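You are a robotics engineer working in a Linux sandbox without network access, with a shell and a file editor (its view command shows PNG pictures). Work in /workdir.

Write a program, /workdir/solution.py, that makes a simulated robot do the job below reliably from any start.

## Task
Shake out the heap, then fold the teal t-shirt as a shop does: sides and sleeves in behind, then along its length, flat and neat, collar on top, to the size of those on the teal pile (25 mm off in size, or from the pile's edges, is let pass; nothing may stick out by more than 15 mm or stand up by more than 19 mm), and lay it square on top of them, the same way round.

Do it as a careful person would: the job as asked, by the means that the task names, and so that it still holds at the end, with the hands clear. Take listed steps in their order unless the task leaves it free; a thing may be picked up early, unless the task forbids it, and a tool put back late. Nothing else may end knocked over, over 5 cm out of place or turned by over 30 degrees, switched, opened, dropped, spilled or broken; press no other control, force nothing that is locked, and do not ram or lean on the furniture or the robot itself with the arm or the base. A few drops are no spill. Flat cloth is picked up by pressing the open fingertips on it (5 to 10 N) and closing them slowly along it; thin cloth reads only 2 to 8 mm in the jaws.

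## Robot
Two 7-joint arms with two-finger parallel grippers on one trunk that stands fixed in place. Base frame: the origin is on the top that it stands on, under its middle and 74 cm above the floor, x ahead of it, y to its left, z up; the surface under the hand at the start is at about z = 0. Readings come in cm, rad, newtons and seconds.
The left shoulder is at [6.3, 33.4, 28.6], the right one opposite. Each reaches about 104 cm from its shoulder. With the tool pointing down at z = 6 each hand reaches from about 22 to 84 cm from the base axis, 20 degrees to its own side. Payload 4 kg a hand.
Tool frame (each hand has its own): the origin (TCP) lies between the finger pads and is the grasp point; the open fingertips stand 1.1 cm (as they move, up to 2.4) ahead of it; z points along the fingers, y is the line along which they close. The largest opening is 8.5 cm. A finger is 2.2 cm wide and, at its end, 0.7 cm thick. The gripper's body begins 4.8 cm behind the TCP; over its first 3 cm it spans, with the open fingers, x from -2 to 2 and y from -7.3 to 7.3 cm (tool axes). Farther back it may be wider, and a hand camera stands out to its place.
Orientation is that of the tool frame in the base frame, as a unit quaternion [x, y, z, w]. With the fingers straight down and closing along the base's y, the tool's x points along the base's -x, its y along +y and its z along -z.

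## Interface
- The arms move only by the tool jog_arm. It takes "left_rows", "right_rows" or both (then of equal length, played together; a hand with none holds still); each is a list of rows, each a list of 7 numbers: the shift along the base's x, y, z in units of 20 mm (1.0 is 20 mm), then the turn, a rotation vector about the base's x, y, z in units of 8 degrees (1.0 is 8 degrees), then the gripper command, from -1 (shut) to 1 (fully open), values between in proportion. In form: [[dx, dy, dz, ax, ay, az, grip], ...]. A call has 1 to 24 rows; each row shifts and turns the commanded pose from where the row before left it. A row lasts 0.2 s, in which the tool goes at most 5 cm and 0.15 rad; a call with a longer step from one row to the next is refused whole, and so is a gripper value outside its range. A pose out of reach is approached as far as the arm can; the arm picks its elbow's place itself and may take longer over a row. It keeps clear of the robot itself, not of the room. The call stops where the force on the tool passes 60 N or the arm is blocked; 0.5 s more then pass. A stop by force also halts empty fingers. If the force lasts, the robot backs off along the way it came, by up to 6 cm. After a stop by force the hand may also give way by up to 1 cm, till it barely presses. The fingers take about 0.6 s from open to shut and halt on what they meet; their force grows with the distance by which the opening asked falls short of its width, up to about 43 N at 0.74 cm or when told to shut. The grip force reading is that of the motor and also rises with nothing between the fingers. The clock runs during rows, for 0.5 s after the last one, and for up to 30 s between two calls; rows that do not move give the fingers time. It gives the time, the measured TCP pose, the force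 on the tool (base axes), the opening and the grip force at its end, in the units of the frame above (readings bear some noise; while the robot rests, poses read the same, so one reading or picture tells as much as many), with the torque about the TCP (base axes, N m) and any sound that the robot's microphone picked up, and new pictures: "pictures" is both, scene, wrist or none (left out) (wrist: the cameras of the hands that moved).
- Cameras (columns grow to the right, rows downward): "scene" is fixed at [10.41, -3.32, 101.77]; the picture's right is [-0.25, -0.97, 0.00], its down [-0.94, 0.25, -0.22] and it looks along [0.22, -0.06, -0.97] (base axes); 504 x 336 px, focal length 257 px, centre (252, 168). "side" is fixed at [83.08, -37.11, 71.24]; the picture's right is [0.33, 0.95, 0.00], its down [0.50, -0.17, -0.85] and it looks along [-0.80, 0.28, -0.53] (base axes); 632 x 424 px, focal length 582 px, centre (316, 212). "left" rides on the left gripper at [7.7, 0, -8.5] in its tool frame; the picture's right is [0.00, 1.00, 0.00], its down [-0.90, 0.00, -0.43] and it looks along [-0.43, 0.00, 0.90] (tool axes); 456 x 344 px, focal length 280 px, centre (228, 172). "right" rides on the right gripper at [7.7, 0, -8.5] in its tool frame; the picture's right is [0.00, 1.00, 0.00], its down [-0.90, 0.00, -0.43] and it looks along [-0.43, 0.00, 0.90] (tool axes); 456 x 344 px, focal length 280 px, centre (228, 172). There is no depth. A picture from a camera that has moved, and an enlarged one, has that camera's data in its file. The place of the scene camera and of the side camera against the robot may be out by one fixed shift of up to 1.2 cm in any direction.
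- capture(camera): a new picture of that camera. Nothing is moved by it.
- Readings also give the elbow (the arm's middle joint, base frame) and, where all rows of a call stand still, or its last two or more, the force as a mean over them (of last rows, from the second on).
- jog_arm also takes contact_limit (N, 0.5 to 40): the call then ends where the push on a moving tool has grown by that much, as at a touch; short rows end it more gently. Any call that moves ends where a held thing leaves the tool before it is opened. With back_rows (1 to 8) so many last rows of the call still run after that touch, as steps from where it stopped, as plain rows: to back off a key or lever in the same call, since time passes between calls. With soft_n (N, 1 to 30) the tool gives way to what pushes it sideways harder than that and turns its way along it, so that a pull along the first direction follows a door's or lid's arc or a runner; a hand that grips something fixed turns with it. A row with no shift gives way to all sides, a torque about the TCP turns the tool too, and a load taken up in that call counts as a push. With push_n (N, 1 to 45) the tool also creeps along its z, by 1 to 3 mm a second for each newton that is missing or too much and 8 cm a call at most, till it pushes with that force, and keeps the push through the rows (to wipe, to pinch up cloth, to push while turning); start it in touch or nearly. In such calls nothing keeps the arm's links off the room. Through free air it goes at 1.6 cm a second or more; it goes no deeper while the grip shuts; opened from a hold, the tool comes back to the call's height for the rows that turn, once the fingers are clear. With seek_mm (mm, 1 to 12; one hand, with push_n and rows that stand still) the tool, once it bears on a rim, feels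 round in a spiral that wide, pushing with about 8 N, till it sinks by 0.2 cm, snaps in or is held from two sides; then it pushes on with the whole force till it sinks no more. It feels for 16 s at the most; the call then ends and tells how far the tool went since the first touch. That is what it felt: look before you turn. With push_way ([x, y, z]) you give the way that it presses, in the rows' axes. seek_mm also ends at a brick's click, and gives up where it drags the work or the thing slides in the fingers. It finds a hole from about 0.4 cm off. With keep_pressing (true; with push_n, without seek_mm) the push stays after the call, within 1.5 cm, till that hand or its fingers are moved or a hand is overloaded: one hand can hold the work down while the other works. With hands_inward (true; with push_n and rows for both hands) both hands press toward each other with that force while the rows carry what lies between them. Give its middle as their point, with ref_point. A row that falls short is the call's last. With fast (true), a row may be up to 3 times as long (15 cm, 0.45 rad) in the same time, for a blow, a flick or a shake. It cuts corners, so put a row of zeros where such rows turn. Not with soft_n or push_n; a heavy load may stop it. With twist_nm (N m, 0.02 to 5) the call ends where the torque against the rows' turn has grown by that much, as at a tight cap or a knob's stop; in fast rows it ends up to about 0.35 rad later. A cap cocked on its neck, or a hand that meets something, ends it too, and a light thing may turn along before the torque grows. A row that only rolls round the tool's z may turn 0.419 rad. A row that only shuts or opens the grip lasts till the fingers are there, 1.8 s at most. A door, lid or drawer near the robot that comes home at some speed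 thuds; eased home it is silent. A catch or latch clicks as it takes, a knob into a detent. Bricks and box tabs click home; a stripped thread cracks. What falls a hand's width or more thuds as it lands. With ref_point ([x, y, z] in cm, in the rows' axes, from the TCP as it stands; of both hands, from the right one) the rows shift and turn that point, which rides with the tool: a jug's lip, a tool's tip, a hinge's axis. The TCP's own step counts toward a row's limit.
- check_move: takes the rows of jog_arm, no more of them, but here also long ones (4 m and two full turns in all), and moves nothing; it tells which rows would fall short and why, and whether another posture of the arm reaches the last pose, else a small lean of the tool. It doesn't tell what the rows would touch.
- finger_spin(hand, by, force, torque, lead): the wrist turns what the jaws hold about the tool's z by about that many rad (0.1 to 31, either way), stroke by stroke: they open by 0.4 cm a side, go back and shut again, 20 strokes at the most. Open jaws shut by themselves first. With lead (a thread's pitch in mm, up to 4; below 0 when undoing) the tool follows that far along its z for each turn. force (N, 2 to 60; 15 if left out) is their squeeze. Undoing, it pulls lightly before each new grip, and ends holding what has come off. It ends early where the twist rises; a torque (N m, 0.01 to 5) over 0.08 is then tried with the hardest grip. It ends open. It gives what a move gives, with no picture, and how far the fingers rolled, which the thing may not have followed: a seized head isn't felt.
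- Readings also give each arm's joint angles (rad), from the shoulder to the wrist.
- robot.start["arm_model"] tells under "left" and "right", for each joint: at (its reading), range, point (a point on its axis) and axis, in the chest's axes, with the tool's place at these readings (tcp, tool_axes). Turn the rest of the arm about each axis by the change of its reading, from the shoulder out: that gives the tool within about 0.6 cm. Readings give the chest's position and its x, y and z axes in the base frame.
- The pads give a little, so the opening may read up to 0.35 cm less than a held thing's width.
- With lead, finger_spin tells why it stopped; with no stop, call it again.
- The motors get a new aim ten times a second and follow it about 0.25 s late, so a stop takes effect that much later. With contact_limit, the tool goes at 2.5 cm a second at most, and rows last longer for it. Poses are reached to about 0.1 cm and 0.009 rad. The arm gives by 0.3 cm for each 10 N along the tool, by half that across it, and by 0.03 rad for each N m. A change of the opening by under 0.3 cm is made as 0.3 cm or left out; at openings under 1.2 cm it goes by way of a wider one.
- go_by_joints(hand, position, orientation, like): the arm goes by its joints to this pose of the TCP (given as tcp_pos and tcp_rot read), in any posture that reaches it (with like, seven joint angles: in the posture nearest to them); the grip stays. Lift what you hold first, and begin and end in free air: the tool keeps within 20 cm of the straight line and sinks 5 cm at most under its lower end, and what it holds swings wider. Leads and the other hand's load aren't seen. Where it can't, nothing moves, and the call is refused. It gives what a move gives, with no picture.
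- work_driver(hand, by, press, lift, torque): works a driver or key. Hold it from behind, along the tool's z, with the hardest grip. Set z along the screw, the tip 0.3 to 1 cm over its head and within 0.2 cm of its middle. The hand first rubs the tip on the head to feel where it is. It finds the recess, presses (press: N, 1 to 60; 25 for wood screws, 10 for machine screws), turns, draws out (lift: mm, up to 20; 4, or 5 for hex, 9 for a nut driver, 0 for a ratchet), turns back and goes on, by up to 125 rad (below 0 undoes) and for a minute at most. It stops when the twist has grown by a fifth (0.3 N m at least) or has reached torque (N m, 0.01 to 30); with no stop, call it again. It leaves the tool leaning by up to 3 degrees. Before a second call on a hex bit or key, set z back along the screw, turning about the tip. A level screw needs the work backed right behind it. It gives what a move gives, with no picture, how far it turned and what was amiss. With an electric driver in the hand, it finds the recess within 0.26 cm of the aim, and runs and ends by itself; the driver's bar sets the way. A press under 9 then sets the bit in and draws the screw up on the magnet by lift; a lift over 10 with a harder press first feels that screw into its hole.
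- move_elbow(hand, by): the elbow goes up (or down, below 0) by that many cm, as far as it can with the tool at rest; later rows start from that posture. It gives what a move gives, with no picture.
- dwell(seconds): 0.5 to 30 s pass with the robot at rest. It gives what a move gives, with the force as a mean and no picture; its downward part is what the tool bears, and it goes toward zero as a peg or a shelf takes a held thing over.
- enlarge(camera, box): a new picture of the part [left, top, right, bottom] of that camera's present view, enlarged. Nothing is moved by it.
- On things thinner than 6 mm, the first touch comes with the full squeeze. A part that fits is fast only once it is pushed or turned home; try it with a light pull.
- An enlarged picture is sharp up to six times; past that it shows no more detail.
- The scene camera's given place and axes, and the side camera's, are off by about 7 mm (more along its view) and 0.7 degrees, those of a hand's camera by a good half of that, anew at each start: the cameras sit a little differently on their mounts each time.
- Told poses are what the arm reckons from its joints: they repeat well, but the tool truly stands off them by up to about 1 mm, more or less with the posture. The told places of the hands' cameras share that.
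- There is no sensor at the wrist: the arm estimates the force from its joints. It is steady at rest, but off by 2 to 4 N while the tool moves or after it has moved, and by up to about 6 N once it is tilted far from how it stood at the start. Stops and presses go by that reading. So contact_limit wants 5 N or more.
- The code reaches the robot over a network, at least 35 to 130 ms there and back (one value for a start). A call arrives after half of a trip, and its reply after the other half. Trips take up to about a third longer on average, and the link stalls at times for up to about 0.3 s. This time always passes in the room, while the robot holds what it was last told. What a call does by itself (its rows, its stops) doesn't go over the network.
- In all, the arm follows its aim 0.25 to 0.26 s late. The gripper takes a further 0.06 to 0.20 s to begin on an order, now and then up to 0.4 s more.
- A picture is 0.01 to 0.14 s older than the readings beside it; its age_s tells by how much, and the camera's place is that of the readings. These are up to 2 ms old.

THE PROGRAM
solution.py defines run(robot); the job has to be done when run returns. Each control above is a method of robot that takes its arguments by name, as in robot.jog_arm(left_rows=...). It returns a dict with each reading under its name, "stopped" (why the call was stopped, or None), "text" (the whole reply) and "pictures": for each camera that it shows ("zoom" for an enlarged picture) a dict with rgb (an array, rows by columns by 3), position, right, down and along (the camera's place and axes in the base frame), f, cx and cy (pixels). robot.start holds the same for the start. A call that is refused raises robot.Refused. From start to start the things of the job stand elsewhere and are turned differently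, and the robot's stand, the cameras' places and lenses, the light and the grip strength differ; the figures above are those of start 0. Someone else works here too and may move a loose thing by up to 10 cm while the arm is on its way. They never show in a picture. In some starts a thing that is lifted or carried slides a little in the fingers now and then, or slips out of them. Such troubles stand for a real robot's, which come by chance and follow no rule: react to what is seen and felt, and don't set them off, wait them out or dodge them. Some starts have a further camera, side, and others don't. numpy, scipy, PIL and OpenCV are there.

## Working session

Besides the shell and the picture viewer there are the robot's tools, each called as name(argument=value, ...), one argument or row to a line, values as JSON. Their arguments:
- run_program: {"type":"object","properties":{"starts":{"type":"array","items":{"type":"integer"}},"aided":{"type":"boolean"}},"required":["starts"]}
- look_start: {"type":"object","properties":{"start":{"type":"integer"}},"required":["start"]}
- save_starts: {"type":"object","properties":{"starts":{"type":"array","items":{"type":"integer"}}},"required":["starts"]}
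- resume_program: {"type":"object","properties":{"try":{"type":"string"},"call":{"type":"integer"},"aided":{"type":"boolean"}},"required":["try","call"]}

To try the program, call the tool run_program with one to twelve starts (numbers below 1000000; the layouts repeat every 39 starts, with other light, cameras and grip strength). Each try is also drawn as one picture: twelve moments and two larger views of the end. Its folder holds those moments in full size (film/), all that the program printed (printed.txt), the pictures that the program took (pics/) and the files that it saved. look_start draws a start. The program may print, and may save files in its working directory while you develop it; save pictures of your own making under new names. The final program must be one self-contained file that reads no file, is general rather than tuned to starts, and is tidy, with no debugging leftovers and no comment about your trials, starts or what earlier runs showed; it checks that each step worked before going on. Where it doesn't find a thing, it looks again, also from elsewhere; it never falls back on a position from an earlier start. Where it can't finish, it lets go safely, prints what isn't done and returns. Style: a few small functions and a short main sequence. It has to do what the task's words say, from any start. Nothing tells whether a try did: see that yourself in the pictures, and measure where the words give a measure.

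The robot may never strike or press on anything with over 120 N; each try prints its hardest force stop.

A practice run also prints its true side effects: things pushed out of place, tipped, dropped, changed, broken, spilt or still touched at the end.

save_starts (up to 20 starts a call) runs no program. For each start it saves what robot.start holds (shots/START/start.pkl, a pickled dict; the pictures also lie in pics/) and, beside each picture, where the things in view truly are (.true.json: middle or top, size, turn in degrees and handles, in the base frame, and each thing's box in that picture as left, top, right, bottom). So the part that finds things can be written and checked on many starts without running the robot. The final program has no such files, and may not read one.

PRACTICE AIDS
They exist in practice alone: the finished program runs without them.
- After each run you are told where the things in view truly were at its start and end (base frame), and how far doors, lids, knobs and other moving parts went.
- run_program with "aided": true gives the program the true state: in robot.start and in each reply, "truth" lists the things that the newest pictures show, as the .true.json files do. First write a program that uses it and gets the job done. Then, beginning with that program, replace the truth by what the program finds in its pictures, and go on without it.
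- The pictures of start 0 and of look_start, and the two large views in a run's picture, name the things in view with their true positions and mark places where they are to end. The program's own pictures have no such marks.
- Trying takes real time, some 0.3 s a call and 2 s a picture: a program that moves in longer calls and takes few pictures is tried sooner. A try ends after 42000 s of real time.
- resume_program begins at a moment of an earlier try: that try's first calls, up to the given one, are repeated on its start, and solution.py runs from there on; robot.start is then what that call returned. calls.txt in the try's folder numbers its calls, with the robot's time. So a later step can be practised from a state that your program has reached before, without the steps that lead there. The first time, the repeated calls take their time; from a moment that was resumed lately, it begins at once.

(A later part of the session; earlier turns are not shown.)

```bash
cd /workdir; cat src/e4.py; cat model/t5.py; cat tools/fake.py; ls runs; ls runs/* | head -60
```

```text
UP = np.array([0, 0, 1.0])
def tipz(w): return 1.1 + 1.3 * np.sqrt(max(0, 1 - (w / 8.5) ** 2))
def flat(p): return np.array([p[0], p[1], 0.0])
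def head(d): return np.degrees(np.arctan2(d[1], d[0]))
def ramp(a, b, st=0.2): return np.linspace(a, b, int(np.ceil(abs(a - b) / st)) + 1)[1:]

def pinch(b, pts, w=5.0, thick=0.3, force=7, still=0):
    b.path({h: (flat(P) + 9 * UP, R, gw(w)) for h, (P, R) in pts.items()},
           {**{h: (flat(P) + (tipz(w) + thick + 0.4) * UP,) for h, (P, R) in pts.items()}, "step": 3}); b.log("near")
    rows = [[0] * 6 + [g] for g in [gw(w)] * still + list(ramp(gw(w), -1)) + [-1]]
    try:
        b.jog({h: rows for h in pts}, push_n=force, push_way=[0, 0, -1]); b.log("shut")
    except b.r.Refused as e:
        L("refused", e)
        for h in pts: b.jog({h: rows}, push_n=force); b.log("shut")

def release(b, hands, w=4.0, rise=14, away=(0, 0, 0)):
    b.path({**{h: (None, None, gw(w)) for h in hands}, "n": 5}, {"n": 1}, {h: (b.pos(h) + rise * UP + away, head(b.rot(h).apply([1, 0, 0]))) for h in hands})

def shake(b, hands, d, n=2):
    d = np.array(d) / 2
    seq = [d, 0 * d, -d, 0 * d] * n
    b.jog({h: [[*x, 0, 0, 0, -1] for x in seq] for h in hands}, fast=True)

def shots(b, tag, cams=("scene", "side")):
    for c in cams:
        try: b.cap(c, tag)
        except b.r.Refused: pass
    b.log(tag); b.tr()

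def pts(b):
    t = b.truth; o = [np.array(p) for p in t["own_corners"]]
    return np.array(t["neck"]), o[1], o[0], o[2], o[3]   # N, HA, HB, SA, SB

def top(b, g, tag):
    yc = g.yn - 33
    b.path({"left": ([38, g.py + 6, 42], 0, 1), "right": ([40, min(yc, -25), 45], -10, 1)})
    b.path({"right": look("right", [38, yc, 73], [36, yc, 0], [1, 0, 0])}); shots(b, tag, ("right", "scene", "side"))
    b.path({"right": ([42, -36, 40], -20)})

class G: pass

def front(b, g):
    t = b.truth; c = np.array(t["centre"]); S = np.array(t["own_corners"][2])
    d = unit(flat(S - c)); P = flat(S - 2.2 * d); cam = head(d)
    while cam > 60: cam -= 180
    RA = toolx([0.2, 1, 0], [0, 0, -1])
    b.go("right", [45, -50, 45], 0)
    b.go("right", [54, -38, 27], RA)
    b.go("left", *look("left", [c[0] + 12, c[1] + 2, 52], flat(c) + [-2, 0, 0], [1, -0.6, 0])); shots(b, "heap", ("left", "scene"))
    b.go("left", P + [0, 0, 25], cam)
    pinch(b, {"left": (P, None)}, still=g.k % 2 * 2)
    b.path({"left": (P + [0, 0, 20],)}, {"left": ([42, -2, 60], -40)}, {"left": ([48, -6, 99], -40)}); b.log("lift")
    shake(b, ["left"], [0, 0, -9], 1); shots(b, "hang", ("right",))
    b.path({"right": ([42, -36, 27],)}); shots(b, "hang2", ("right",))
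    T = np.array(min(b.truth["own_corners"], key=lambda p: p[2]))
    z = RA.apply([0, 0, 1]); Gp = T + [0, 0, 1.8]
    b.path({"right": (Gp - 12 * z,)}); shots(b, "pre", ("right",))
    Gp = Gp + 0.5 * z
    b.path({"right": (Gp,), "step": 3}, {"right": (None, None, -1), "n": 10}, {"n": 1}); shots(b, "got", ("right",))
    X = min(62, g.far - 5); x0 = max(25, X - 34); yl = min(20, g.py - 14); yr = yl - 68
    b.path({"left": ([40, 4, 80], -10), "right": ([42, -33, 42], toolx([0.4, 0.8, -1], [0, -1, 0]))},
           {"left": ([x0, yl, 54], 0), "right": ([x0, yr, 52], -90)})
    shake(b, HANDS, [0, 0, -6], 1); shots(b, "diag")
    b.path({"left": ([x0 + 2, yl, 44], 0), "right": ([x0 + 2, yr, 44], -90)}, {"left": ([X, yl, 13], 0), "right": ([X, yr, 13], -90)})
    b.path({"left": (None, None, 0.2), "n": 6}, {"left": ([X - 6, yl - 6, 30], -10, 1)}, {"left": look("left", [X - 18, yl - 24, 52], [X - 27, yl - 24, 0], [1, -0.5, 0])})
    shots(b, "see", ("left", "scene", "side"))

def side_hold(b, g, v, u):
    N, HA, HB, SA, SB = pts(b); a = head(SB - N) + 71.6
    P = N + (u - 2.6) * hd(a) + v * hd(a - 90)
    pinch(b, {"left": (P, a)})
    g.yl = g.yn - u; dz = 22.5 - v; dist = np.hypot(66 - u, dz); g.dz = dz
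    g.yr = g.yl - np.sqrt((dist - 4) ** 2 - dz ** 2)
    b.path({"left": (flat(P) + [3, 3, 20], a - 15), "right": ([52, g.yr + 2, 26], -90)}, two(g, 42, 59))
    b.log("slack")
    if g.k % 3 != 2:
        b.jog({"right": [[0, -0.5, 0, 0, 0, 0, -1]] * 9}, contact_limit=5); b.log("taut"); L("dist", np.linalg.norm(b.pos("left") - b.pos("right")), dist)
        g.yr = b.pos("right")[1] + 1.0
    else: g.yr -= 2.5
    b.path(two(g, 42, 59)); shake(b, HANDS, [0, 0, -7], 2); shots(b, "s1")

def two(g, x, z, **k):
    return {"left": ([x, g.yl, z], -90), "right": ([x, g.yr, z + g.dz], -90), **k}

def over_edge(b, g, *rest):
    b.path(two(g, g.far + 8, 54), two(g, g.far + 9, 27), *rest)

def ridge_a(b, g):
    N, HA, HB, SA, SB = pts(b); ok = np.linalg.norm(HA - HB) > 42
    e = unit(flat(HA - HB)) if ok else hd(0)
    H = HA - 9.0 * e if ok else HB + 37 * e
    u = unit(flat(H - 14.7 * e - N)); v = np.array([-u[1], u[0], 0])
    PL, PR = N + 2.9 * u + 14.7 * v, H - 3 * u
    pinch(b, {"left": (PL, head(u)), "right": (PR, head(u))})
    g.yl = g.yn - 5.5; g.yr = g.yl - max(np.linalg.norm(flat(PL - PR)) + 0.3, 57); g.dz = 0
    b.path(two(g, (PL[0] + PR[0]) / 2 - 6, 20), two(g, 48, 58)); shake(b, HANDS, [0, 0, -6], 1); shots(b, "s2")

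def fold_side(b, g, xf, S, H, sgn):
    """sgn +1: the far side comes toward the robot"""
    PL = flat(S) + [-2.0 * sgn, -1.5, 0]; PR = flat(H) + [-2.5 * sgn, 2.5, 0]
    if PL[0] > g.far - 3 or S[2] < -1.5:
        PL = np.array([g.far - 3, g.yn - 15 + 0.5 * max(0, 50 - (g.far - 3 - (xf - 28.6))), 0])
    PL[0] = max(PL[0], 14); PR[0] = min(PR[0], g.far - 2.5)
    cl, cr = (-29, -45) if sgn > 0 else (-150, -45)
    if sgn < 0: cl = 29 - 90
    pinch(b, {"left": (PL, cl), "right": (PR, cr)})
    rl = abs(PL[0] - xf) if sgn > 0 else 21.0; rr = abs(PR[0] - xf)
    legs = []
    for a in np.radians([30, 60, 90, 120, 150, 180]):
        f = a / np.pi; leg = {}
        for h, P, r, cam in (("left", PL, rl, cl), ("right", PR, rr, cr)):
            r0 = abs(P[0] - xf); rad = r0 + (r - 1.0 - r0) * min(1, 2 * f)
            leg[h] = ([xf + sgn * rad * np.cos(a), P[1], 3.3 + 0.8 * r * np.sin(a) + 1.0 * f], cam)
        legs.append({**leg, "step": 3.5})
    b.path(*legs); shots(b, "fold2"); release(b, HANDS)

def pairp(c, z, a, half, cam):
    """hands across heading a about c, the left one on the left"""
    P = {h: flat(c) + SIDE[h] * half * hd(a + 90) + z * UP for h in HANDS}
    return {h: (P[h], aim(h, P[h] + (z == 0) * 3 * UP, cam + a, 32 if z > 15 and a > 30 else 0)) for h in HANDS}

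def strip_axis(b):
    N, HA, HB, SA, SB = pts(b); u = unit(flat((HA + HB) / 2 - N))
    return flat(N) - 2.6 * u, u

def c_lay(b, g, cam, half, u0):
    e = hd(g.a); c = g.c
    b.path({**pairp(c + 21.5 * e, 37.5 + 5.5 - u0, g.a, half, cam), "step": 3.5}); shots(b, "hem")
    legs = [pairp(c + (18.6 - r * np.cos(np.radians(t))) * e, 6.5 + r * np.sin(np.radians(t)), g.a, half, cam)
            for t, r in ((75, 30), (55, 29.5), (35, 30), (15, 31), (2, 37.2 - u0 - 0.5))]
    b.path(*[{**l, "step": 3.5} for l in legs]); shots(b, "put"); release(b, HANDS)

def end_shoulders(b, g, faceup, close, jbend):
    O, u = strip_axis(b); u0, half = 5.5, 11.3
    a0 = head(u) if faceup else head(-u); cam = {(0, "v"): 0, (0, "u"): -90, (1, "v"): 0, (1, "u"): 90}[(faceup, close)]
    c0 = O + u0 * u
    pinch(b, pairp(c0, 0, a0, half, cam), thick=0.7)
    e = hd(g.a); m = np.array([max(c0[0], 40), c0[1] - 8, 0])
    if jbend:
        yp = g.py - 14.3
        b.path(pairp(c0 + 5 * u, 22, a0, half, cam), pairp(m + [0, -2, 0], 50, a0 - 25, half, cam)); shots(b, "up")
        b.path(*[{**pairp(p, z, a, half, cam), "step": 3} for p, z, a in (([g.px - 13, yp + 3], 54, 45), ([g.px - 9, g.py - 2], 55, 12), (g.c - 1 * e, 55, g.a))]); shots(b, "over")
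    else:
        b.path(pairp(c0 + 5 * u, 22, a0, half, cam), pairp(m, 48, a0 * 0.6, half, cam), pairp(m + [2, 4, 0], 70, a0 * 0.15, half, cam)); shots(b, "up")
        b.path({**pairp(g.c - 14 * e, 69, g.a, half, cam), "step": 3}); shots(b, "over")
    c_lay(b, g, cam, half, u0)

def end_middle(b, g):
    O, u = strip_axis(b); half = 11.3; c0 = O + 37.3 * u; a0 = head(u); e = hd(g.a)
    pinch(b, pairp(c0, 0, a0, half, 90), thick=0.7)
    b.path(pairp(c0 - 5 * u, 20, a0, half, 90), pairp([42, g.yn - 20], 44, a0 / 2, half, 90)); shots(b, "up")
    b.path({**pairp(g.c - 19 * e, 45, g.a, half, 90), "step": 3.5}); shots(b, "over")
    b.path({**pairp(g.c + 16.5 * e, 11, g.a, half, 90), "step": 3.5}, pairp(g.c + 17 * e, 8, g.a, half, 90)); shots(b, "put"); release(b, HANDS)

def end_packet(b, g, close):
    O, u = strip_axis(b); N, HA, HB, SA, SB = pts(b); H = flat(HA + HB) / 2 - 3 * u; a = head(u)
    pinch(b, {"right": (H, a)}, w=8.0, thick=0.5)
    F = O + 36 * u; r = np.linalg.norm(H - F)
    b.path(*[{"right": (F + (r - t / 180) * np.cos(np.radians(t)) * u + (3.5 + 0.8 * r * np.sin(np.radians(t)) + t / 120) * UP, a + t / 4), "step": 3.5} for t in (30, 60, 90, 120, 150, 180)])
    release(b, ["right"]); top(b, g, "packet")
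    N, HA, HB, SA, SB = pts(b); u0 = max(7.5, (flat(HA + HB) / 2 - O) @ u + 2.5); L("u0", u0); u0 = min(u0, 12)
    half = 11.3; cam = 0 if close == "v" else -90; a0 = head(-u); c0 = O + u0 * u; e = hd(g.a)
    pinch(b, pairp(c0, 0, a0, half, cam), w=6.0, thick=1.2)
    b.path(pairp(c0 + 4 * u, 20, a0, half, cam), pairp([max(c0[0], 42), c0[1]], 38, a0 / 2, half, cam)); shots(b, "up")
    b.path({**pairp(g.c + 20 * e, 46 - u0, g.a, half, cam), "step": 3.5}); shots(b, "over")
    b.path(*[{**pairp(g.c + x * e, z, g.a, half, cam), "step": 3} for x, z in ((19, 42 - u0), (-16 + u0, 12), (-18 + u0, 8))]); shots(b, "put"); release(b, HANDS)

PLAN = {0: (3, "sv"), 1: (2, "sv"), 3: (1, "su"), 5: (2, "jv"), 6: (3, "m"), 7: (2, "pv"), 9: (1, "ju"), 12: (2, "su"), 16: (1, "pu"), 23: (3, "su"), 28: (3, "m"), 34: (2, "pv")}

def run(robot):
    b = Bot(robot); sid = ident(robot); g = G(); g.k = STARTS.index(sid); route, end = PLAN[sid]; b.log(f"start {sid} {route} {end}"); b.tr()
    pile = max((t for t in robot.start["truth"] if t["name"].startswith("folded")), key=lambda t: t["centre"][2])
    g.c = flat(pile["centre"]); g.px, g.py = g.c[:2]; g.a = pile["yaw"] - 90
    g.far = 57 + 5 * np.ceil((g.px - 37.5) / 5); g.yn = 5 * round(g.py / 5) - 23
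    front(b, g)
    if route == 1:
        side_hold(b, g, 14.7, 5.5); X = g.far - 3.5
        b.path(two(g, 24, 56), two(g, 25, 43), two(g, X, 5, step=3.5), two(g, X + 0.5, 3.5)); shots(b, "lay1")
        b.path({"right": ([X - 4, g.yr, 9],), "step": 2}, {"right": ([X - 6.5, g.yr, 4.2],), "step": 2}); release(b, HANDS); top(b, g, "flat2")
        N, HA, HB, SA, SB = pts(b); fold_side(b, g, (N[0] - 14.3 + HA[0] + 9.0) / 2, SA, HA, -1)
    else:
        side_hold(b, g, 21, 8); X = max(18, g.far - 50)
        over_edge(b, g, two(g, g.far - 12, 15), two(g, X + 2, 7), two(g, X, 3.5)); shots(b, "lay1")
        release(b, HANDS); top(b, g, "flat1")
        ridge_a(b, g)
        if route == 2:
            X = max(18, g.far - 53)
            over_edge(b, g, two(g, g.far - 10, 26), two(g, X + 3, 6), two(g, X, 3.5)); shots(b, "lay2")
            release(b, HANDS); top(b, g, "flat2")
            N, HA, HB, SA, SB = pts(b); fold_side(b, g, X - 2 + 28.6, SB, HB, 1)
        else:
            X = max(20, g.far - 45)
            over_edge(b, g, two(g, X, 28)); shots(b, "lay2")
            N, HA, HB, SA, SB = pts(b); xf = np.clip(HB[0] - 8.5, X + 2, X + 16); L("xf", xf - X)
            b.path(two(g, xf, 29, step=3.5), two(g, xf + 10, 25, step=3.5), two(g, xf + 26, 6, step=3.5), two(g, xf + 27, 3.8)); shots(b, "fold2")
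            release(b, HANDS)
    top(b, g, "strip")
    if end[0] in "sj": end_shoulders(b, g, int(route == 3), end[1], end[0] == "j")
    elif end == "m": end_middle(b, g)
    else: end_packet(b, g, end[1])
    b.path({"right": ([42, -25, 35], 10, 1), "left": ([42, g.py + 4, 35], 0, 1)})
    b.path({"left": look("left", [g.px + 3, g.py, 58], [g.px - 6, g.py, 0], [1, 0, 0])}); shots(b, "end", ("left", "scene", "side"))
    b.path({"right": look("right", [g.px + 4, g.py - 50, 24], [g.px, g.py, 0], [0, 0, 1])}); shots(b, "endside", ("right",))
from cloth import *
import sys,os
def packet():
    c=Cloth(lb=1.5,shear=0.02).load('down.pkl'); hem_over(c,fold=35.6); c.save('pk.pkl'); print('packet',c.measure(),c.node(67.5,0)); c.snap(180,span=50); c.snap(180,height=True,span=50); return c.snaps
def one(a):
    kind,u0,w,r,speed=a;c=Cloth(lb=1.5,shear=0.02).load('pk.pkl')
    for k,s in (('l',1),('r',-1)): c.grab(k,[u0,s*w],r)
    def both(x,z,t): return {k:([x,s*w,z],Y(t)) for k,s in (('l',1),('r',-1))}
    hang=36.5-u0
    c.path(both(12,14,45),both(24,hang-2,80),both(30,hang+7,90),speed=speed);c.wait(1);c.snap(90,10,title=str(a))
    c.pile=[30+18.6+1,0];top=3.9
    c.path(both(32,top+hang-1,90),both(42,top+hang-9,110),both(32+hang-3,top+6,160),both(32+hang,top+2.5,175),speed=speed)
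    c.drop();c.wait(0.7);c.snap(0,span=50);c.snap(0,height=True,span=50)
    print(a,c.measure(),flush=True);return c.snaps
s0=packet()
r=Pool(2).map(one,[('u',5.5,11,2.6,20),('v',7,12,2.2,20),('u',6,9,2.8,20),('v',9,12,2.2,20)])
sheet([s0,r[0]+r[1],r[2]+r[3]],'/tmp/a.png')
"""kinematic dry run with schematic pictures: checks that code runs, poses have margin and arms keep apart"""
import sys,pickle,numpy as np,os,json,glob,cv2
sys.path.insert(0,'/workdir/tools'); from common import project
from scipy.spatial.transform import Rotation as Rot
os.makedirs('/tmp/dry',exist_ok=True)
src=open('/workdir/solution.py').read()
LIM = np.array([3.05, 2.19, 3.05, 2.53, 3.05, 2.04, 3.05])
def layout(sid):
    T={'p':dict(centre={8:[48,37],25:[42,36]}.get(sid),yaw=88)}
    for f in glob.glob(f'/workdir/shots/{sid}/pics/*.true.json'):
        for t in json.load(open(f))['things']:
            if t['name']=='teal t-shirt': T['s']=t
            elif t['name'].startswith('folded') and t['centre'][2]>2: T['p']=t
    return T
def balls(h,p,R):
    q=G['posture'](h,p,R); s=G['SIDE'][h]; M=R.as_matrix(); p=np.array(p); S=np.array([6,33*s,28.57]); az=-s*q[0]
    E=S+42.08*np.array([np.sin(q[1])*np.cos(az),np.sin(q[1])*np.sin(az),np.cos(q[1])]); W=p-30.95*M[:,2]
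    o=[(a+(b-a)*t,r) for a,b,r in ((S*[1,1,0],S,4.6),(S,E,5.5),(E,W,4.8),(W,p-8*M[:,2],4.6)) for t in np.linspace(0,1,10)]
    o+=[(p+M@[7.7,0,-9.5],3),(p,1.5),(p+M@[0,4.5,-6],2.5),(p+M@[0,-4.5,-6],2.5)]
    return np.array([x[0] for x in o]),np.array([x[1] for x in o])
def stack():
    fr,st=sys._getframe(1),[]
    while fr: st.append(fr.f_code.co_name); fr=fr.f_back
    return st
TOP=[(2,-9.7),(0,-7.7),(1.7,-4.5),(2.2,0),(1.7,4.5),(0,7.7),(2,9.7)]
HALF=[(6.8,20.8),(17.3,36),(29.8,29.6),(28.4,24.3),(67.5,22.7)]
MIR=lambda l:[(u,-v) for u,v in l[::-1]]
class R:
    dry=1
    class Refused(Exception): pass
    def __init__(s,sid):
        s.start=pickle.load(open(f'/workdir/shots/{sid}/start.pkl','rb')); s.s=dict(s.start); s.t=0; s.bad={}; T=layout(sid)
        s.p=np.array(T['p']['centre'][:2]); s.yaw=T['p']['yaw']-90; s.far=57+5*np.ceil((s.p[0]-37.5)/5)
        s.heap=np.array(T['s']['centre'][:2]); s.tip=np.array(T['s']['own_corners'][2][:2]); s.rel={}; s.stage='heap'
    def out(s): s.s=dict(s.s,t=round(s.t,1)); return s.s
    def flag(s,k,v,info):
        st=stack(); i=max(i for i,x in enumerate(st) if x in('do_job','test_job')); k=('/'.join(st[i-1:i-3:-1]),k)
        if k not in s.bad or v<s.bad[k][0]: s.bad[k]=(round(float(v),2),info)
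    def chk(s):
        B={}
        for h in ('left','right'):
            p,R=s.s[h+'_tcp_pos'],Rot.from_quat(s.s[h+'_tcp_rot']); q=G['posture'](h,p,R); m=min((LIM-abs(q)).min(),q[3]-0.3); s.s[h+'_joint angles']=q.tolist()
            if s.t>7 and not m>0.03: s.flag('lim '+h,m if m==m else -9,(np.round(p).tolist(),np.round(q,1).tolist()))
            if s.t>7 and q[1]<-0.05 and h=='right' and 'lay_on_pile' in stack(): s.flag('q2 '+h,q[1],np.round(p).tolist())
            B[h]=balls(h,p,R); c,r=B[h]; g=(np.hypot(c[:,0],c[:,1])-r-np.where(c[:,2]<8,7,3)).min()
            if s.t>7 and g<3: s.flag('pole '+h,g,np.round(p).tolist())
            g=(c[30:41,2]-r[30:41]).min()
            if g<1: s.flag('table '+h,g,np.round(p).tolist())
        g=(np.linalg.norm(B['left'][0][:,None]-B['right'][0],axis=2)-B['left'][1][:,None]-B['right'][1]); ij=np.unravel_index(g.argmin(),g.shape); g=g.min()
        if g<3 and s.t>7: s.flag('arms',g,[np.round(s.s[h+'_tcp_pos']).tolist() for h in B]+[int(i) for i in ij])
    def go_by_joints(s,hand,position,orientation,like=None):
        s.s=dict(s.s); s.s[hand+'_tcp_pos']=position; s.s[hand+'_tcp_rot']=orientation; s.t+=4; s.chk(); return s.out()
    def jog_arm(s,**k):
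        s.s=dict(s.s); n=max(len(k.get(h+'_rows') or []) for h in ('left','right')); assert 0<n<=24
        if 'contact_limit' in k: n=n*5//9
        for i in range(n):
            for h in ('left','right'):
                rows=k.get(h+'_rows')
                if not rows: continue
                r=np.array(rows[i]); f=3 if k.get('fast') else 1
                assert np.linalg.norm(r[:3])*2<=5*f and np.radians(np.linalg.norm(r[3:6])*8)<=0.15*f and -1<=r[6]<=1,r
                s.s[h+'_tcp_pos']=(np.array(s.s[h+'_tcp_pos'])+2*r[:3]).round(3).tolist()
                s.s[h+'_tcp_rot']=(Rot.from_rotvec(np.radians(8*r[3:6]))*Rot.from_quat(s.s[h+'_tcp_rot'])).as_quat().tolist()
                if s.s[h+'_width']<=0.4 and r[6]>-0.9:
                    st=stack(); p=np.array(s.s[h+'_tcp_pos'][:2])
                    for name in ('lift_heap','lay_diagonal','spread','fold_sides','lay_on_pile'):
                        if name in st: s.stage=name; s.rel[h]=p; break
                s.s[h+'_width']=max(0.4,(r[6]+1)*4.25)
            s.chk()
        s.t+=0.5+0.2*n; return s.out()
    def capture(s,camera):
        if camera not in('left','right'): return dict(s.out(),pictures={camera:None})
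        R_=Rot.from_quat(s.s[camera+'_tcp_rot']); p=np.array(s.s[camera+'_tcp_pos'])
        c=dict(position=p+R_.apply([7.7,0,-8.5]),right=R_.apply([0,1,0]),down=R_.apply([-0.9023,0,-0.4311]),along=R_.apply([-0.4311,0,0.9023]),f=280,cx=228,cy=172)
        im=np.full((344,456,3),(70,55,30),np.uint8); way=G['way']; TEAL=(40,125,130); YEL=(220,190,70)
        def poly(P,col):
            P=np.array(P,float); P=np.concatenate([a+(b-a)*np.linspace(0,1,20)[:,None] for a,b in zip(P,np.roll(P,-1,0))]); P=P[(P-c['position'])@c['along']>2]
            if len(P)>2: cv2.fillPoly(im,[np.int32(np.clip(project(c,P),-4000,4000)*8-4)],col,shift=3)
        def shirt(O,h,out,z):
            f=lambda l:[np.r_[O[:2],z]+u*way(h)+v*way(h+90) for u,v in l]
            poly(f(out),TEAL); poly(f([(24,-8),(28.5,-8),(28.5,8),(24,8)]),YEL)
        poly([(-10,s.p[1]-97,0),(s.far,s.p[1]-97,0),(s.far,s.p[1]+25,0),(-10,s.p[1]+25,0)],(190,190,180))
        shirt(s.p-18.6*way(s.yaw)[:2],s.yaw,TOP+[(4,14.3),(37.2,14.3),(37.2,-14.3),(4,-14.3)],3.9)
        L=np.array(s.s['left_tcp_pos'])
        if 'catch_lowest' in stack(): poly([L,L+[9,0,-40],L+[6,0,-62],L+[1,0,-76],L+[-8,0,-55],L+[-7,0,-30]],TEAL)
        elif s.stage in('heap','lift_heap'):
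            tip,m=(s.tip,s.heap) if s.stage=='heap' else (s.rel['right']+[-1,2],s.rel['right']+[12,-22])
            a=G['bearing'](tip-m); poly([np.r_[tip,0]]+[np.r_[m,0]+11*way(a+t) for t in range(30,340,20)],TEAL)
        elif s.stage=='lay_diagonal': shirt(s.rel['left']+[-21,-10.5],-39,TOP+HALF+MIR(HALF),0.3)
        elif s.stage=='spread': shirt(s.rel['left']+[20,8],-92,TOP+HALF+[(67.5,-22.7),(6.8,-21)],0.3)
        elif s.stage=='fold_sides': shirt(s.rel['left']+[-11.5,6],-90,TOP+[(4,13.7),(67.5,13.7),(67.5,-13.7),(4,-13.7)],0.3)
        return dict(s.out(),pictures={camera:dict(c,rgb=im)})
    def dwell(s,seconds): s.t+=seconds; return s.out()
os.chdir('/tmp/dry')
for sid in map(int,sys.argv[1:]):
    open('log.txt','w'); G={}; exec(src,G); r=R(sid); G['run'](r); print('start',sid,'time',round(r.t),r.stage)
    for k,v in r.bad.items(): print('   ',k,v)
002_start1
004_start0
005_start1
005_start16
005_start30
006_start0
006_start1
006_start12
006_start16
006_start23
006_start28
006_start3
006_start34
006_start5
006_start6
006_start7
006_start9
007_start0
007_start1
007_start12
007_start16
007_start23
007_start28
007_start3
007_start34
007_start5
007_start6
007_start7
007_start9
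008_start0
008_start1
008_start13
008_start19
008_start21
008_start23
008_start25
008_start30
008_start36
008_start6
008_start7
008_start8
009_start0
009_start1
009_start13
009_start19
009_start2
009_start23
009_start25
009_start3
009_start30
009_start5
009_start7
009_start8
010_start7
011_start23
012_start0
012_start1
012_start13
012_start19
012_start2
012_start21
012_start23
012_start25
012_start3
012_start30
012_start7
012_start8
runs/002_start1:
pics

runs/004_start0:
calls.txt
film
film.png
pics
printed.txt
solution.py

runs/005_start1:
calls.txt
film
film.png
pics
printed.txt
solution.py

runs/005_start16:
calls.txt
film
film.png
pics
printed.txt
solution.py

runs/005_start30:
calls.txt
film
film.png
pics
printed.txt
solution.py

runs/006_start0:
calls.txt
film
film.png
log.txt
p009_hang_right.pkl
p011_hang2_right.pkl
p013_pre_right.pkl
p015_got_right.pkl
p017_diag_scene.pkl
p018_diag_side.pkl
p020_diag2_scene.pkl
p021_diag2_side.pkl
p023_laid_scene.pkl
p024_laid_side.pkl
p026_see_left.pkl
p027_see_scene.pkl
p031_s1_scene.pkl
p032_s1_side.pkl
p034_s1b_scene.pkl
p035_s1b_side.pkl
p037_flat_scene.pkl
p038_flat_side.pkl
p042_top_right.pkl
p043_top_scene.pkl
```

```bash
cd /workdir; cat model/cloth.py; cat tools/rp.py; cat tools/stereo.py; cat src/plan_kin.py; nproc; free -g
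```

```text
"""A small cloth model of my own (cm, s, mass per area 1) to compare manoeuvres."""
import os; os.environ['OMP_NUM_THREADS']=os.environ['OPENBLAS_NUM_THREADS']='1'
import numpy as np, cv2, pickle, copy
from scipy import sparse, ndimage
from scipy.spatial import cKDTree
from scipy.spatial.transform import Rotation as R, Slerp
cv2.setNumThreads(1)
G=981.
fr=lambda a,n:float(round(a,n))
def mesh(nv=18,nu=26):
    top=lambda v: np.interp(abs(v),[0,4.5,7.7,10,14.3,22.7],[2.2,1.7,0.0,2.2,4,7.3])
    ids={};P=[]
    for i in range(nu+1):
        for j in range(nv+1):
            v=-22.7+45.4*j/nv; t=i/nu; u=67.5*t+top(v)*max(0,1-t/0.42)
            ids[i,j]=len(P);P.append((u,v))
    na=int(round(28.4/67.5*nu)); ns=5; Q=[(i,j) for i in range(nu) for j in range(nv)]
    for s,j0 in ((1,nv),(-1,0)):
        for k in range(1,ns+1):
            for i in range(na+1):
                a=np.array(P[ids[i,j0]]); e=np.array([17.3,36*s])+(np.array([30.2,29.8*s])-[17.3,36*s])*i/na
                ids[i,j0+s*k]=len(P);P.append(tuple(a+(e-a)*k/ns))
            Q+=[(i,j0+k-1 if s>0 else j0-k) for i in range(na)]
    T=[];D=set()
    for i,j in Q:
        a,b,c,d=ids[i,j],ids[i+1,j],ids[i+1,j+1],ids[i,j+1]
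        sl=j<0 or j>=nv
        first=(np.linalg.norm(np.subtract(P[a],P[c]))<np.linalg.norm(np.subtract(P[b],P[d]))) if sl else (i+j)%2
        if first: T+=[(a,b,c),(a,c,d)];D.add((min(a,c),max(a,c)))
        else: T+=[(a,b,d),(b,c,d)];D.add((min(b,d),max(b,d)))
    return np.array(P),np.array(T),D
def dot(a,b): return np.einsum('ij,ij->i',a,b)
class Cloth:
    def __init__(s,lb=1.35,mu=0.8,mut=0.35,shear=0.01,nv=18,nu=26):
        s.uv,s.T,D=mesh(nv,nu);s.n=n=len(s.uv);s.mu,s.mut=mu,mut;s.dt=6e-4;s.h=0.4
        E={}
        for t in s.T:
            for k in range(3): E.setdefault((min(t[k],t[(k+1)%3]),max(t[k],t[(k+1)%3])),[]).append(t[(k+2)%3])
        s.E=np.array(list(E));s.L=np.linalg.norm(s.uv[s.E[:,0]]-s.uv[s.E[:,1]],axis=1)
        cr=lambda a,b:abs(a[...,0]*b[...,1]-a[...,1]*b[...,0])
        s.m=cr(s.uv[s.T[:,1]]-s.uv[s.T[:,0]],s.uv[s.T[:,2]]-s.uv[s.T[:,0]]).sum()/2/n
        s.k=np.array([4e5*(shear if e in D else 1) for e in E])
        ne=len(s.E);s.B=sparse.csr_matrix((np.tile([1.,-1],ne),(np.repeat(np.arange(ne),2),s.E.ravel())),(ne,n));s.BT=s.B.T.tocsr()
        r,c,w,cm=[],[],[],[];k=0
        cot=lambda a,b:(a@b)/cr(a,b)
        for (a,b),o in E.items():
            if len(o)<2: continue
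            x0,x1,x2,x3=s.uv[[a,b,*o]];e0,e1,e2,e3,e4=x1-x0,x2-x0,x3-x0,x2-x1,x3-x1
            c01,c02,c03,c04=cot(e0,e1),cot(e0,e2),cot(-e0,e3),cot(-e0,e4);A=(cr(e0,e1)+cr(e0,e2))/2
            K=np.array([c03+c04,c01+c02,-c01-c03,-c02-c04])/np.sqrt(A); q=min(1,3.0/np.linalg.norm(K));K*=q;cm.append(2*q*np.linalg.norm(e0)/np.sqrt(A))
            r+=[k]*4;c+=[a,b,*o];w+=list(K);k+=1
        K=sparse.csr_matrix((w,(r,c)),(k,n));s.K=K;s.KT=K.T.tocsr()*G*lb**3/s.m;s.cm=np.array(cm)
        body=np.arange(ne)[[e not in D for e in E]]
        s.S=sparse.vstack([sparse.eye(n),abs(s.B)[body]/2]).tocsr();s.suv=s.S@s.uv;s.tuv=s.uv[s.T].mean(1)
        s.x=np.c_[s.uv,np.full(n,0.2)];s.v=s.x*0;s.keys=np.zeros(0,int);s.an=np.zeros((0,3));s.sg=np.zeros(0);s.ag=s.x*0
        s.pile=None;s.hands={};s.i=0;s.snaps=[];s.drag=1.5;s.J=None
    def pairs(s):
        x=s.x;p=s.S@x;A=x[s.T[:,0]];e1=x[s.T[:,1]]-A;e2=x[s.T[:,2]]-A;N=np.cross(e1,e2);a2=np.linalg.norm(N,axis=1)+1e-9;N/=a2[:,None]
        g1=np.cross(e2,N)/a2[:,None];g2=np.cross(N,e1)/a2[:,None]
        m=cKDTree(p).sparse_distance_matrix(cKDTree(A+(e1+e2)/3),2.1,output_type='ndarray');i,t=m['i'],m['j']
        d=s.suv[i]-s.tuv[t];k=dot(d,d)>3.3**2;i,t=i[k],t[k]
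        d=p[i]-A[t];h=dot(d,N[t]);b1=dot(d,g1[t]);b2=dot(d,g2[t]);mg=-0.06
        k=(abs(h)<1.1)&(b1>mg)&(b2>mg)&(b1+b2<1-mg);i,t,h,b1,b2=i[k],t[k],h[k],b1[k],b2[k]
        key=i*4096+t;o=np.argsort(key);key,i,t,h,b1,b2=key[o],i[o],t[o],h[o],b1[o],b2[o]
        sg=np.where(h>=0,1.,-1.);an=np.zeros((len(key),3))
        if len(s.keys) and len(key):
            j=np.minimum(np.searchsorted(s.keys,key),len(s.keys)-1);old=s.keys[j]==key
            keep=old&(abs(h)<0.6);sg[keep]=s.sg[j[keep]];an[old]=s.an[j[old]]
        s.keys,s.sg,s.an=key,sg,an;nc=len(key)
        W=sparse.csr_matrix((np.c_[1-b1-b2,b1,b2].ravel(),s.T[t].ravel(),np.arange(0,3*nc+1,3)),(nc,s.n))
        s.J=(s.S[i]-W).tocsr();s.JT=s.J.T.tocsr();s.N=N[t]*sg[:,None]
    def ground(s,x):
        g=x[:,2]-0.2;N=np.zeros_like(x);N[:,2]=1;mu=np.full(s.n,s.mut)
        if s.pile is not None:
            d=x-[s.pile[0],s.pile[1],0];q=abs(d)-[18.6-1,14.3-1,2.9];qq=np.maximum(q,0);l=np.linalg.norm(qq,axis=1)+1e-9
            k=(l-1.2<g);g=np.where(k,l-1.2,g);N[k]=(qq*np.sign(d)/l[:,None])[k];mu[k]=0.9
        return g,N,mu
    def step(s):
        dt=s.dt
        if s.i%14==0 or s.J is None: s.pairs()
        s.i+=1;x,v=s.x,s.v
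        d=s.B@x;l=np.sqrt(dot(d,d));d/=l[:,None];f=s.k*(l-s.L)+60*dot(s.B@v,d)
        c=s.K@x;th=2*np.arcsin(np.clip(np.sqrt(dot(c,c))/s.cm,1e-3,0.975));c*=(th/np.sin(th)*(1+0.35*th*th))[:,None];c+=0.012*(s.K@v)
        a=-(s.BT@(d*f[:,None]))-s.KT@c-s.drag*v;a[:,2]-=G
        if len(s.keys):
            rv=s.J@v;vn=dot(rv,s.N);pen=s.h-dot(s.J@x,s.N);fn=np.maximum(0,np.minimum(pen,0.8)*4e4-40*vn)*(pen>0)
            s.an+=rv*dt;s.an-=s.N*dot(s.an,s.N)[:,None];ft=4e4*s.an+30*(rv-s.N*vn[:,None])
            sc=np.minimum(1,s.mu*fn/(np.sqrt(dot(ft,ft))+1e-9))[:,None];s.an*=sc
            a+=s.JT@(s.N*fn[:,None]-ft*sc)
        g,N,mu=s.ground(x);vn=dot(v,N);fn=np.maximum(0,-g*2e5-300*vn)*(g<0)
        s.ag+=v*dt;s.ag-=N*dot(s.ag,N)[:,None];ft=1e5*s.ag+150*(v-N*vn[:,None]);sc=np.minimum(1,mu*fn/(np.sqrt(dot(ft,ft))+1e-9))[:,None];s.ag*=sc
        a+=N*fn[:,None]-ft*sc
        v+=a*dt
        for h in s.hands.values(): v[h['i']]=(h['p']+h['loc']@h['R'].T-x[h['i']])/dt
        x+=v*dt
    def wait(s,t):
        for _ in range(int(t/s.dt)): s.step()
    def grab(s,name,p,r=2.0,sel=None,squeeze=None):
        k=np.linalg.norm(s.x[:,:2]-np.array(p)[:2],axis=1)<r if sel is None else sel
        i=np.nonzero(k)[0];c=np.array([p[0],p[1],s.x[i,2].mean()]);s.hands[name]=dict(i=i,p=c,loc=s.x[i]-c,R=np.eye(3))
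        return c
    def drop(s): s.hands={}
    def path(s,*legs,speed=22.):
        for leg in legs:
            tg={k:(np.array(v[0],float),v[1] if len(v)>1 else R.from_matrix(s.hands[k]['R'])) for k,v in leg.items()}
            st={k:(s.hands[k]['p'].copy(),R.from_matrix(s.hands[k]['R'])) for k in tg}
            T=max(max(np.linalg.norm(tg[k][0]-st[k][0])/speed,(tg[k][1]*st[k][1].inv()).magnitude()/1.5) for k in tg);n=max(2,int(T/s.dt));ts=np.arange(1,n+1)/n
            Ms={k:Slerp([0,1],R.concatenate([st[k][1],tg[k][1]]))(ts).as_matrix() for k in tg}
            for j in range(n):
                for k in tg: s.hands[k]['p']=st[k][0]+(tg[k][0]-st[k][0])*ts[j];s.hands[k]['R']=Ms[k][j]
                s.step()
    def node(s,u,v): return s.x[np.argmin(np.linalg.norm(s.uv-[u,v],axis=1))]
    def heightmap(s,res=0.3):
        lo=s.x[:,:2].min(0)-1;sh=np.ceil((s.x[:,:2].max(0)+1-lo)/res).astype(int);H=np.full(sh,-1.)
        w=np.array([(a,b,14-a-b) for a in range(15) for b in range(15-a)])/14;P=np.einsum('wk,tkd->twd',w,s.x[s.T]).reshape(-1,3)
        c=((P[:,:2]-lo)/res).astype(int);np.maximum.at(H,(c[:,0],c[:,1]),P[:,2]);return H
    def measure(s):
        H=s.heightmap();base=3.9 if s.pile is not None and np.median(s.x[:,2])>3.9 else 0;c,sz,a=cv2.minAreaRect(np.float32(s.x[:,:2]))
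        F=ndimage.binary_opening(H>-1,np.ones((5,5)));wid=np.median(F.sum(1)[F.any(1)])*0.3,np.median(F.sum(0)[F.any(0)])*0.3
        return dict(size=np.round(np.float64(sorted(sz)),1).tolist(),med_size=np.round(sorted(wid),1).tolist(),mid=np.round(np.float64(c),1).tolist(),top=float(round(H.max()-base,1)),median=float(round(np.median(H[H>-1])-base,1)),
                    hem=fr(np.linalg.norm(s.node(67.5,22.7)-s.node(67.5,-22.7)),1),tips=fr(np.linalg.norm(s.node(17.3,36)-s.node(17.3,-36)),1))
    def draw(s,az=0,el=90,size=300,span=60,title='',height=False):
        a,e=np.radians([az,el]);f=-np.array([np.cos(a)*np.cos(e),np.sin(a)*np.cos(e),np.sin(e)]);r=np.array([-np.sin(a),np.cos(a),0]);dn=np.cross(f,r)
        c=(s.x.max(0)+s.x.min(0))/2;span=max(span,np.ptp(s.x@r)+6,np.ptp(s.x@dn)+6);pr=lambda p:np.stack([(p-c)@r,(p-c)@dn],-1)*size/span+size/2
        w=np.array([(i,j,22-i-j) for i in range(23) for j in range(23-i)])/22;P=np.einsum('wk,tkd->twd',w,s.x[s.T]);UV=np.einsum('wk,tkd->twd',w,s.uv[s.T])
        N=np.cross(s.x[s.T[:,1]]-s.x[s.T[:,0]],s.x[s.T[:,2]]-s.x[s.T[:,0]]);N/=np.linalg.norm(N,axis=1)[:,None]+1e-9;face=N@f<0
        li=0.45+0.55*abs(N@(-f+0.5*r-0.4*dn))/1.19
        col=np.where(face[:,None,None],[40,170,170],[150,130,220])*np.ones(P.shape);col[abs(UV[...,1])>23]*=[1.6,1.1,0.5];col[(abs(UV[...,1])<8)&(abs(UV[...,0]-22)<2)&face[:,None]]=[240,200,40]
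        col=col*li[:,None,None];P=P.reshape(-1,3);col=col.reshape(-1,3)
        if height:
            base=3.9 if s.pile is not None and np.median(s.x[:,2])>3.9 else 0
            col=cv2.applyColorMap(np.uint8(np.clip((P[:,2:]-base+0.9)/7,0,1)*255),cv2.COLORMAP_TURBO)[:,0,::-1]
        o=np.argsort(-(P@f));q=np.clip(pr(P[o]).astype(int),0,size-1);im=np.full((size,size,3),215,np.uint8);Z=np.full((size,size),1e3)
        if s.pile is not None: cv2.fillPoly(im,[np.int32(pr(np.array([[s.pile[0]+i*18.6,s.pile[1]+j*14.3,3.9] for i,j in((1,1),(1,-1),(-1,-1),(-1,1))])))],(150,150,150))
        im[q[:,1],q[:,0]]=np.clip(col[o],0,255);Z[q[:,1],q[:,0]]=(P@f)[o]
        if not height: im[(ndimage.median_filter(Z,3)-ndimage.minimum_filter(Z,3)>0.45+1.2*span/size)]//=2
        for h in s.hands.values(): cv2.circle(im,tuple(np.int32(pr(h['p'])).tolist()),3,(255,0,0),-1)
        cv2.putText(im,title,(2,12),0,0.4,(0,0,0),1);return im
    def snap(s,*a,**k): s.snaps.append(s.draw(*a,**k))
    def save(s,f): pickle.dump(dict(x=s.x,v=s.v),open(f,'wb'))
    def load(s,f): d=pickle.load(open(f,'rb'));s.x,s.v=d['x'].copy(),d['v']*0;s.J=None;s.keys=s.keys[:0];return s
    def place(s,rot,shift): s.x=rot.apply(s.x)+shift;s.x[:,2]+=0.2-s.x[:,2].min();s.J=None;s.keys=s.keys[:0];s.an=s.an[:0];s.ag*=0
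def bend(c,z,at,sign,r):
    """fold the part of coordinate c beyond at (towards sign) up and over round radius r"""
    d=(c-at)*sign+np.pi*r/2*0+r*0.57;a=np.clip(d/r,0,np.pi);rr=r-z;c0=at-sign*r*0.57
    return np.where(d>0,c0+sign*(rr*np.sin(a)-np.maximum(d-np.pi*r,0)),c),np.where(d>0,r-rr*np.cos(a),z)
def strip(c,half=13.6,taper=0):
    """face-down strip along x, collar at x=0"""
    u,v=c.uv.T;hh=half-taper*u/67.5
    y1,z1=bend(v,v*0,hh,1,0.8);y2,z2=bend(v,v*0,-hh,-1,1.2)
    c.x=np.c_[u,-np.where(v>0,y1,y2),0.2+np.where(v>0,z1,z2)];c.drag=12;c.wait(0.8);c.drag=1.5;c.wait(0.3)
def sheet(rows,f):
    n=max(map(len,rows));z=np.zeros_like(rows[0][0]);cv2.imwrite(f,np.vstack([np.hstack(r+[z]*(n-len(r))) for r in rows])[...,::-1])

from multiprocessing import Pool
Y=lambda a:R.from_euler('y',a,degrees=True);X=lambda a:R.from_euler('x',a,degrees=True);Z=lambda a:R.from_euler('z',a,degrees=True)
sin=lambda t:np.sin(np.radians(t));cos=lambda t:np.cos(np.radians(t))
def hem_over(c,fold=36.3,w=10.5,at=65.5):
    for k,s in (('l',1),('r',-1)): c.grab(k,[at,s*w],2.3)
    r=at-fold-0.8
    c.path(*[{k:([fold+(r+0.8*(t<90))*cos(t),s*w,1+2.2*t/180+0.75*r*sin(t)],Y(-t)) for k,s in (('l',1),('r',-1))} for t in range(20,181,20)]);c.drop();c.wait(0.7)
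import sys,glob,os,re,json; sys.path.insert(0,os.path.dirname(__file__))
from common import *
def pics(run,sid):
    d=f'/workdir/runs/{int(run):03d}_start{sid}'
    files=sorted(f for f in glob.glob(d+'/pics/*.png') if not os.path.basename(f).startswith('000'))
    files.sort(key=lambda f:int(os.path.basename(f).split('_')[0]))
    lines=[l for l in open(d+'/log.txt') if ' PIC ' in l]
    out=[]
    for f,l in zip(files,lines):
        m=re.match(r'(\d+) PIC (\S+) ?(.*)',l.strip()); t=None
        if m.group(3):
            mm=re.match(r'(\[\[.*?\]\]) neck (\[.*?\]) open (\S+) top (\S+) box (\[\[.*\]\])',m.group(3))
            if mm: t=dict(own_corners=json.loads(mm.group(1)),neck=json.loads(mm.group(2)),open=float(mm.group(3)),top=float(mm.group(4)),box=json.loads(mm.group(5)))
        out.append((m.group(2),f,t))
    return out
def sids(run): return sorted(int(f.split('start')[-1]) for f in glob.glob(f'/workdir/runs/{int(run):03d}_start*'))
if __name__=='__main__':
    # rp.py out ncol scale mode run sids(,|all) tagregex
    out,n,sc,mode,run,ss,pat=sys.argv[1],int(sys.argv[2]),float(sys.argv[3]),sys.argv[4],sys.argv[5],sys.argv[6],sys.argv[7]
    ims=[]
    for sid in (sids(run) if ss=='all' else ss.split(',')):
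        for tag,f,t in pics(run,sid):
            if not re.search(pat,tag): continue
            c=load(f); pts=(t['own_corners']+[t['neck']]) if t else []
            if mode=='ortho':
                res=0.25/sc; im=ortho(c,0,85,-75,35,res); uv=[((35-p[1])/res,(85-p[0])/res) for p in pts]; im=grid(im,85,35,res)
            else:
                k=sc*456/c['rgb'].shape[1]
                im=np.ascontiguousarray(cv2.resize(c['rgb'],None,fx=k,fy=k,interpolation=cv2.INTER_AREA if k<1 else cv2.INTER_CUBIC)); uv=[project(c,p)*k for p in pts]
            for i,p in enumerate(uv):
                if np.abs(p).max()<3000: cv2.circle(im,(int(p[0]),int(p[1])),2,[(255,0,0),(255,128,0),(255,0,255),(80,80,255),(255,255,255)][i],-1)
            cv2.putText(im,f"{sid} {tag} top={t['top'] if t else ''}",(3,14),0,0.45,(255,255,0),1)
            ims.append(im)
    save(out,tile(ims,n))
import sys,os; sys.path.insert(0,os.path.dirname(__file__))
from common import *
from scipy import ndimage
def teal(rgb):
    r,g,b=cv2.split(cv2.GaussianBlur(rgb.astype(np.float32),(0,0),0.9)+1.5)
    return ndimage.binary_fill_holes(ndimage.binary_opening((r<0.7*g)&(b>0.72*g)&(b<1.5*g)))
def heights(cams,m,half=(26,22),res=0.2,zs=np.arange(-1,12,0.2),win=5):
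    x0,x1,y0,y1=m[0]-half[0],m[0]+half[0],m[1]-half[1],m[1]+half[1]
    G=[]
    for c in cams:
        g=np.log(c['rgb'].astype(np.float32).sum(2)+10); g=cv2.GaussianBlur(g,(0,0),0.7)-cv2.GaussianBlur(g,(0,0),2.5)
        g/=np.sqrt(cv2.GaussianBlur(g*g,(0,0),3))+1e-4
        G.append(dict(c,rgb=g))
    M=[dict(c,rgb=teal(c['rgb']).astype(np.float32)) for c in cams]
    S=[]
    for z in zs:
        o=[ortho(g,x0,x1,y0,y1,res,z) for g in G]
        S.append(np.mean([cv2.GaussianBlur(o[i]*o[j],(0,0),win) for i in range(len(o)) for j in range(i)],0))
    S=ndimage.gaussian_filter1d(np.array(S),1,axis=0); k=S.argmax(0); Z=zs[k]; q=S.max(0)
    Z=ndimage.median_filter(Z,5)
    xs=np.arange(x1,x0,-res); ys=np.arange(y1,y0,-res); X,Y=np.meshgrid(xs,ys,indexing='ij')
    P=np.stack([X,Y,Z],-1); ok=q>0.22
    for mm in M:
        uv=project(mm,P).astype(np.float32)-0.5; ok&=cv2.remap(mm['rgb'],uv[...,0],uv[...,1],cv2.INTER_LINEAR)>0.5
    return Z,ok,q
def show(Z,ok,lo=3,hi=10):
    im=cv2.applyColorMap(np.uint8(np.clip((Z-lo)/(hi-lo),0,1)*255),cv2.COLORMAP_TURBO)[...,::-1].copy(); im[~ok]=0; return im
if __name__=='__main__':
    import rp
    ims=[]
    for sid,m in ((0,(36.9,24.4)),(13,(48,19)),(23,(51,19))):
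        P={t:(load(f),tr) for t,f,tr in rp.pics(8,sid)}
        cams=[P['end0_left'][0],P['end1_left'][0]]; m=[cams[0]['position'][0]+4,cams[0]['position'][1]]
        Z,ok,q=heights(cams,m); print(sid,np.percentile(Z[ok],[5,25,50,75,95,99]).round(1),P['end0_left'][1]['top'],q[ok].mean())
        ims+= [show(Z,ok),ortho(cams[1],m[0]-26,m[0]+26,m[1]-22,m[1]+22,0.2,7)]
    save('/tmp/a.png',cv2.resize(tile(ims,6),None,fx=1.3,fy=1.3))
DEFAULT = dict(xmax=22, width=27.5, ridge=5.0, lean=25, taut=2.0, half=7.0, u0=8.5, cams=(0, 0), seq=0, pinch_splay=(0, 0), splay=(15, 15), opening=5.0,
               slack=0, gather=0, hem=-2, low=3.4, release="spread", press=1.0, gap=1.3)
A = dict(cams=(0, 180), seq=1)
B = dict(cams=(90, 90), pinch_splay=(14, 22), splay=(16, 22), gather=1.5)
C = dict(cams=(45, 135), seq=1, gather=1)
PLAN = {7: B, 30: dict(A), 2: A, 3: B, 5: C, 8: A, 25: B, 0: C, 13: A, 23: B, 19: dict(A, half=6), 1: dict(B, half=6)}
def test_job(robot):
    arms = Arms(robot)
    arms.go("right", [45, -50, 45], 0)
    arms.go("left", [44, 12, 48], -20)
    pile = find_pile(arms)
    note("pile", pile=pile)
    arms.move({"left": ([38, pile.middle[1] + 6, 42], 0, 1), "right": ([42, -36, 40], -20, 1)})
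    at = np.array([min(42, pile.far - 22), pile.collar_y - 10, 0])
    g = abreast(at, 20, -90, V.half, (0, 25) if V.seq else V.pinch_splay)
    arms.move({"right": (*g["right"], -1)}); arms.move({"left": (*g["left"], 0.2)}); arms.set_grip(HANDS, -1)
    global peek
    peek = lambda *a: note(a[0], l=arms.state["left_joint angles"], r=arms.state["right_joint angles"])
    lay_on_pile(arms, pile, at, -90)
    pat_down(arms, pile, 1.3)
def ident(robot): return 7
_tj = test_job
def test_job(robot):
    print("begin", time.time()); _tj(robot); print("end", time.time())
2
               total        used        free      shared  buff/cache   available
Mem:               3           0           3           0           0           3
Swap:              0           0           0
```

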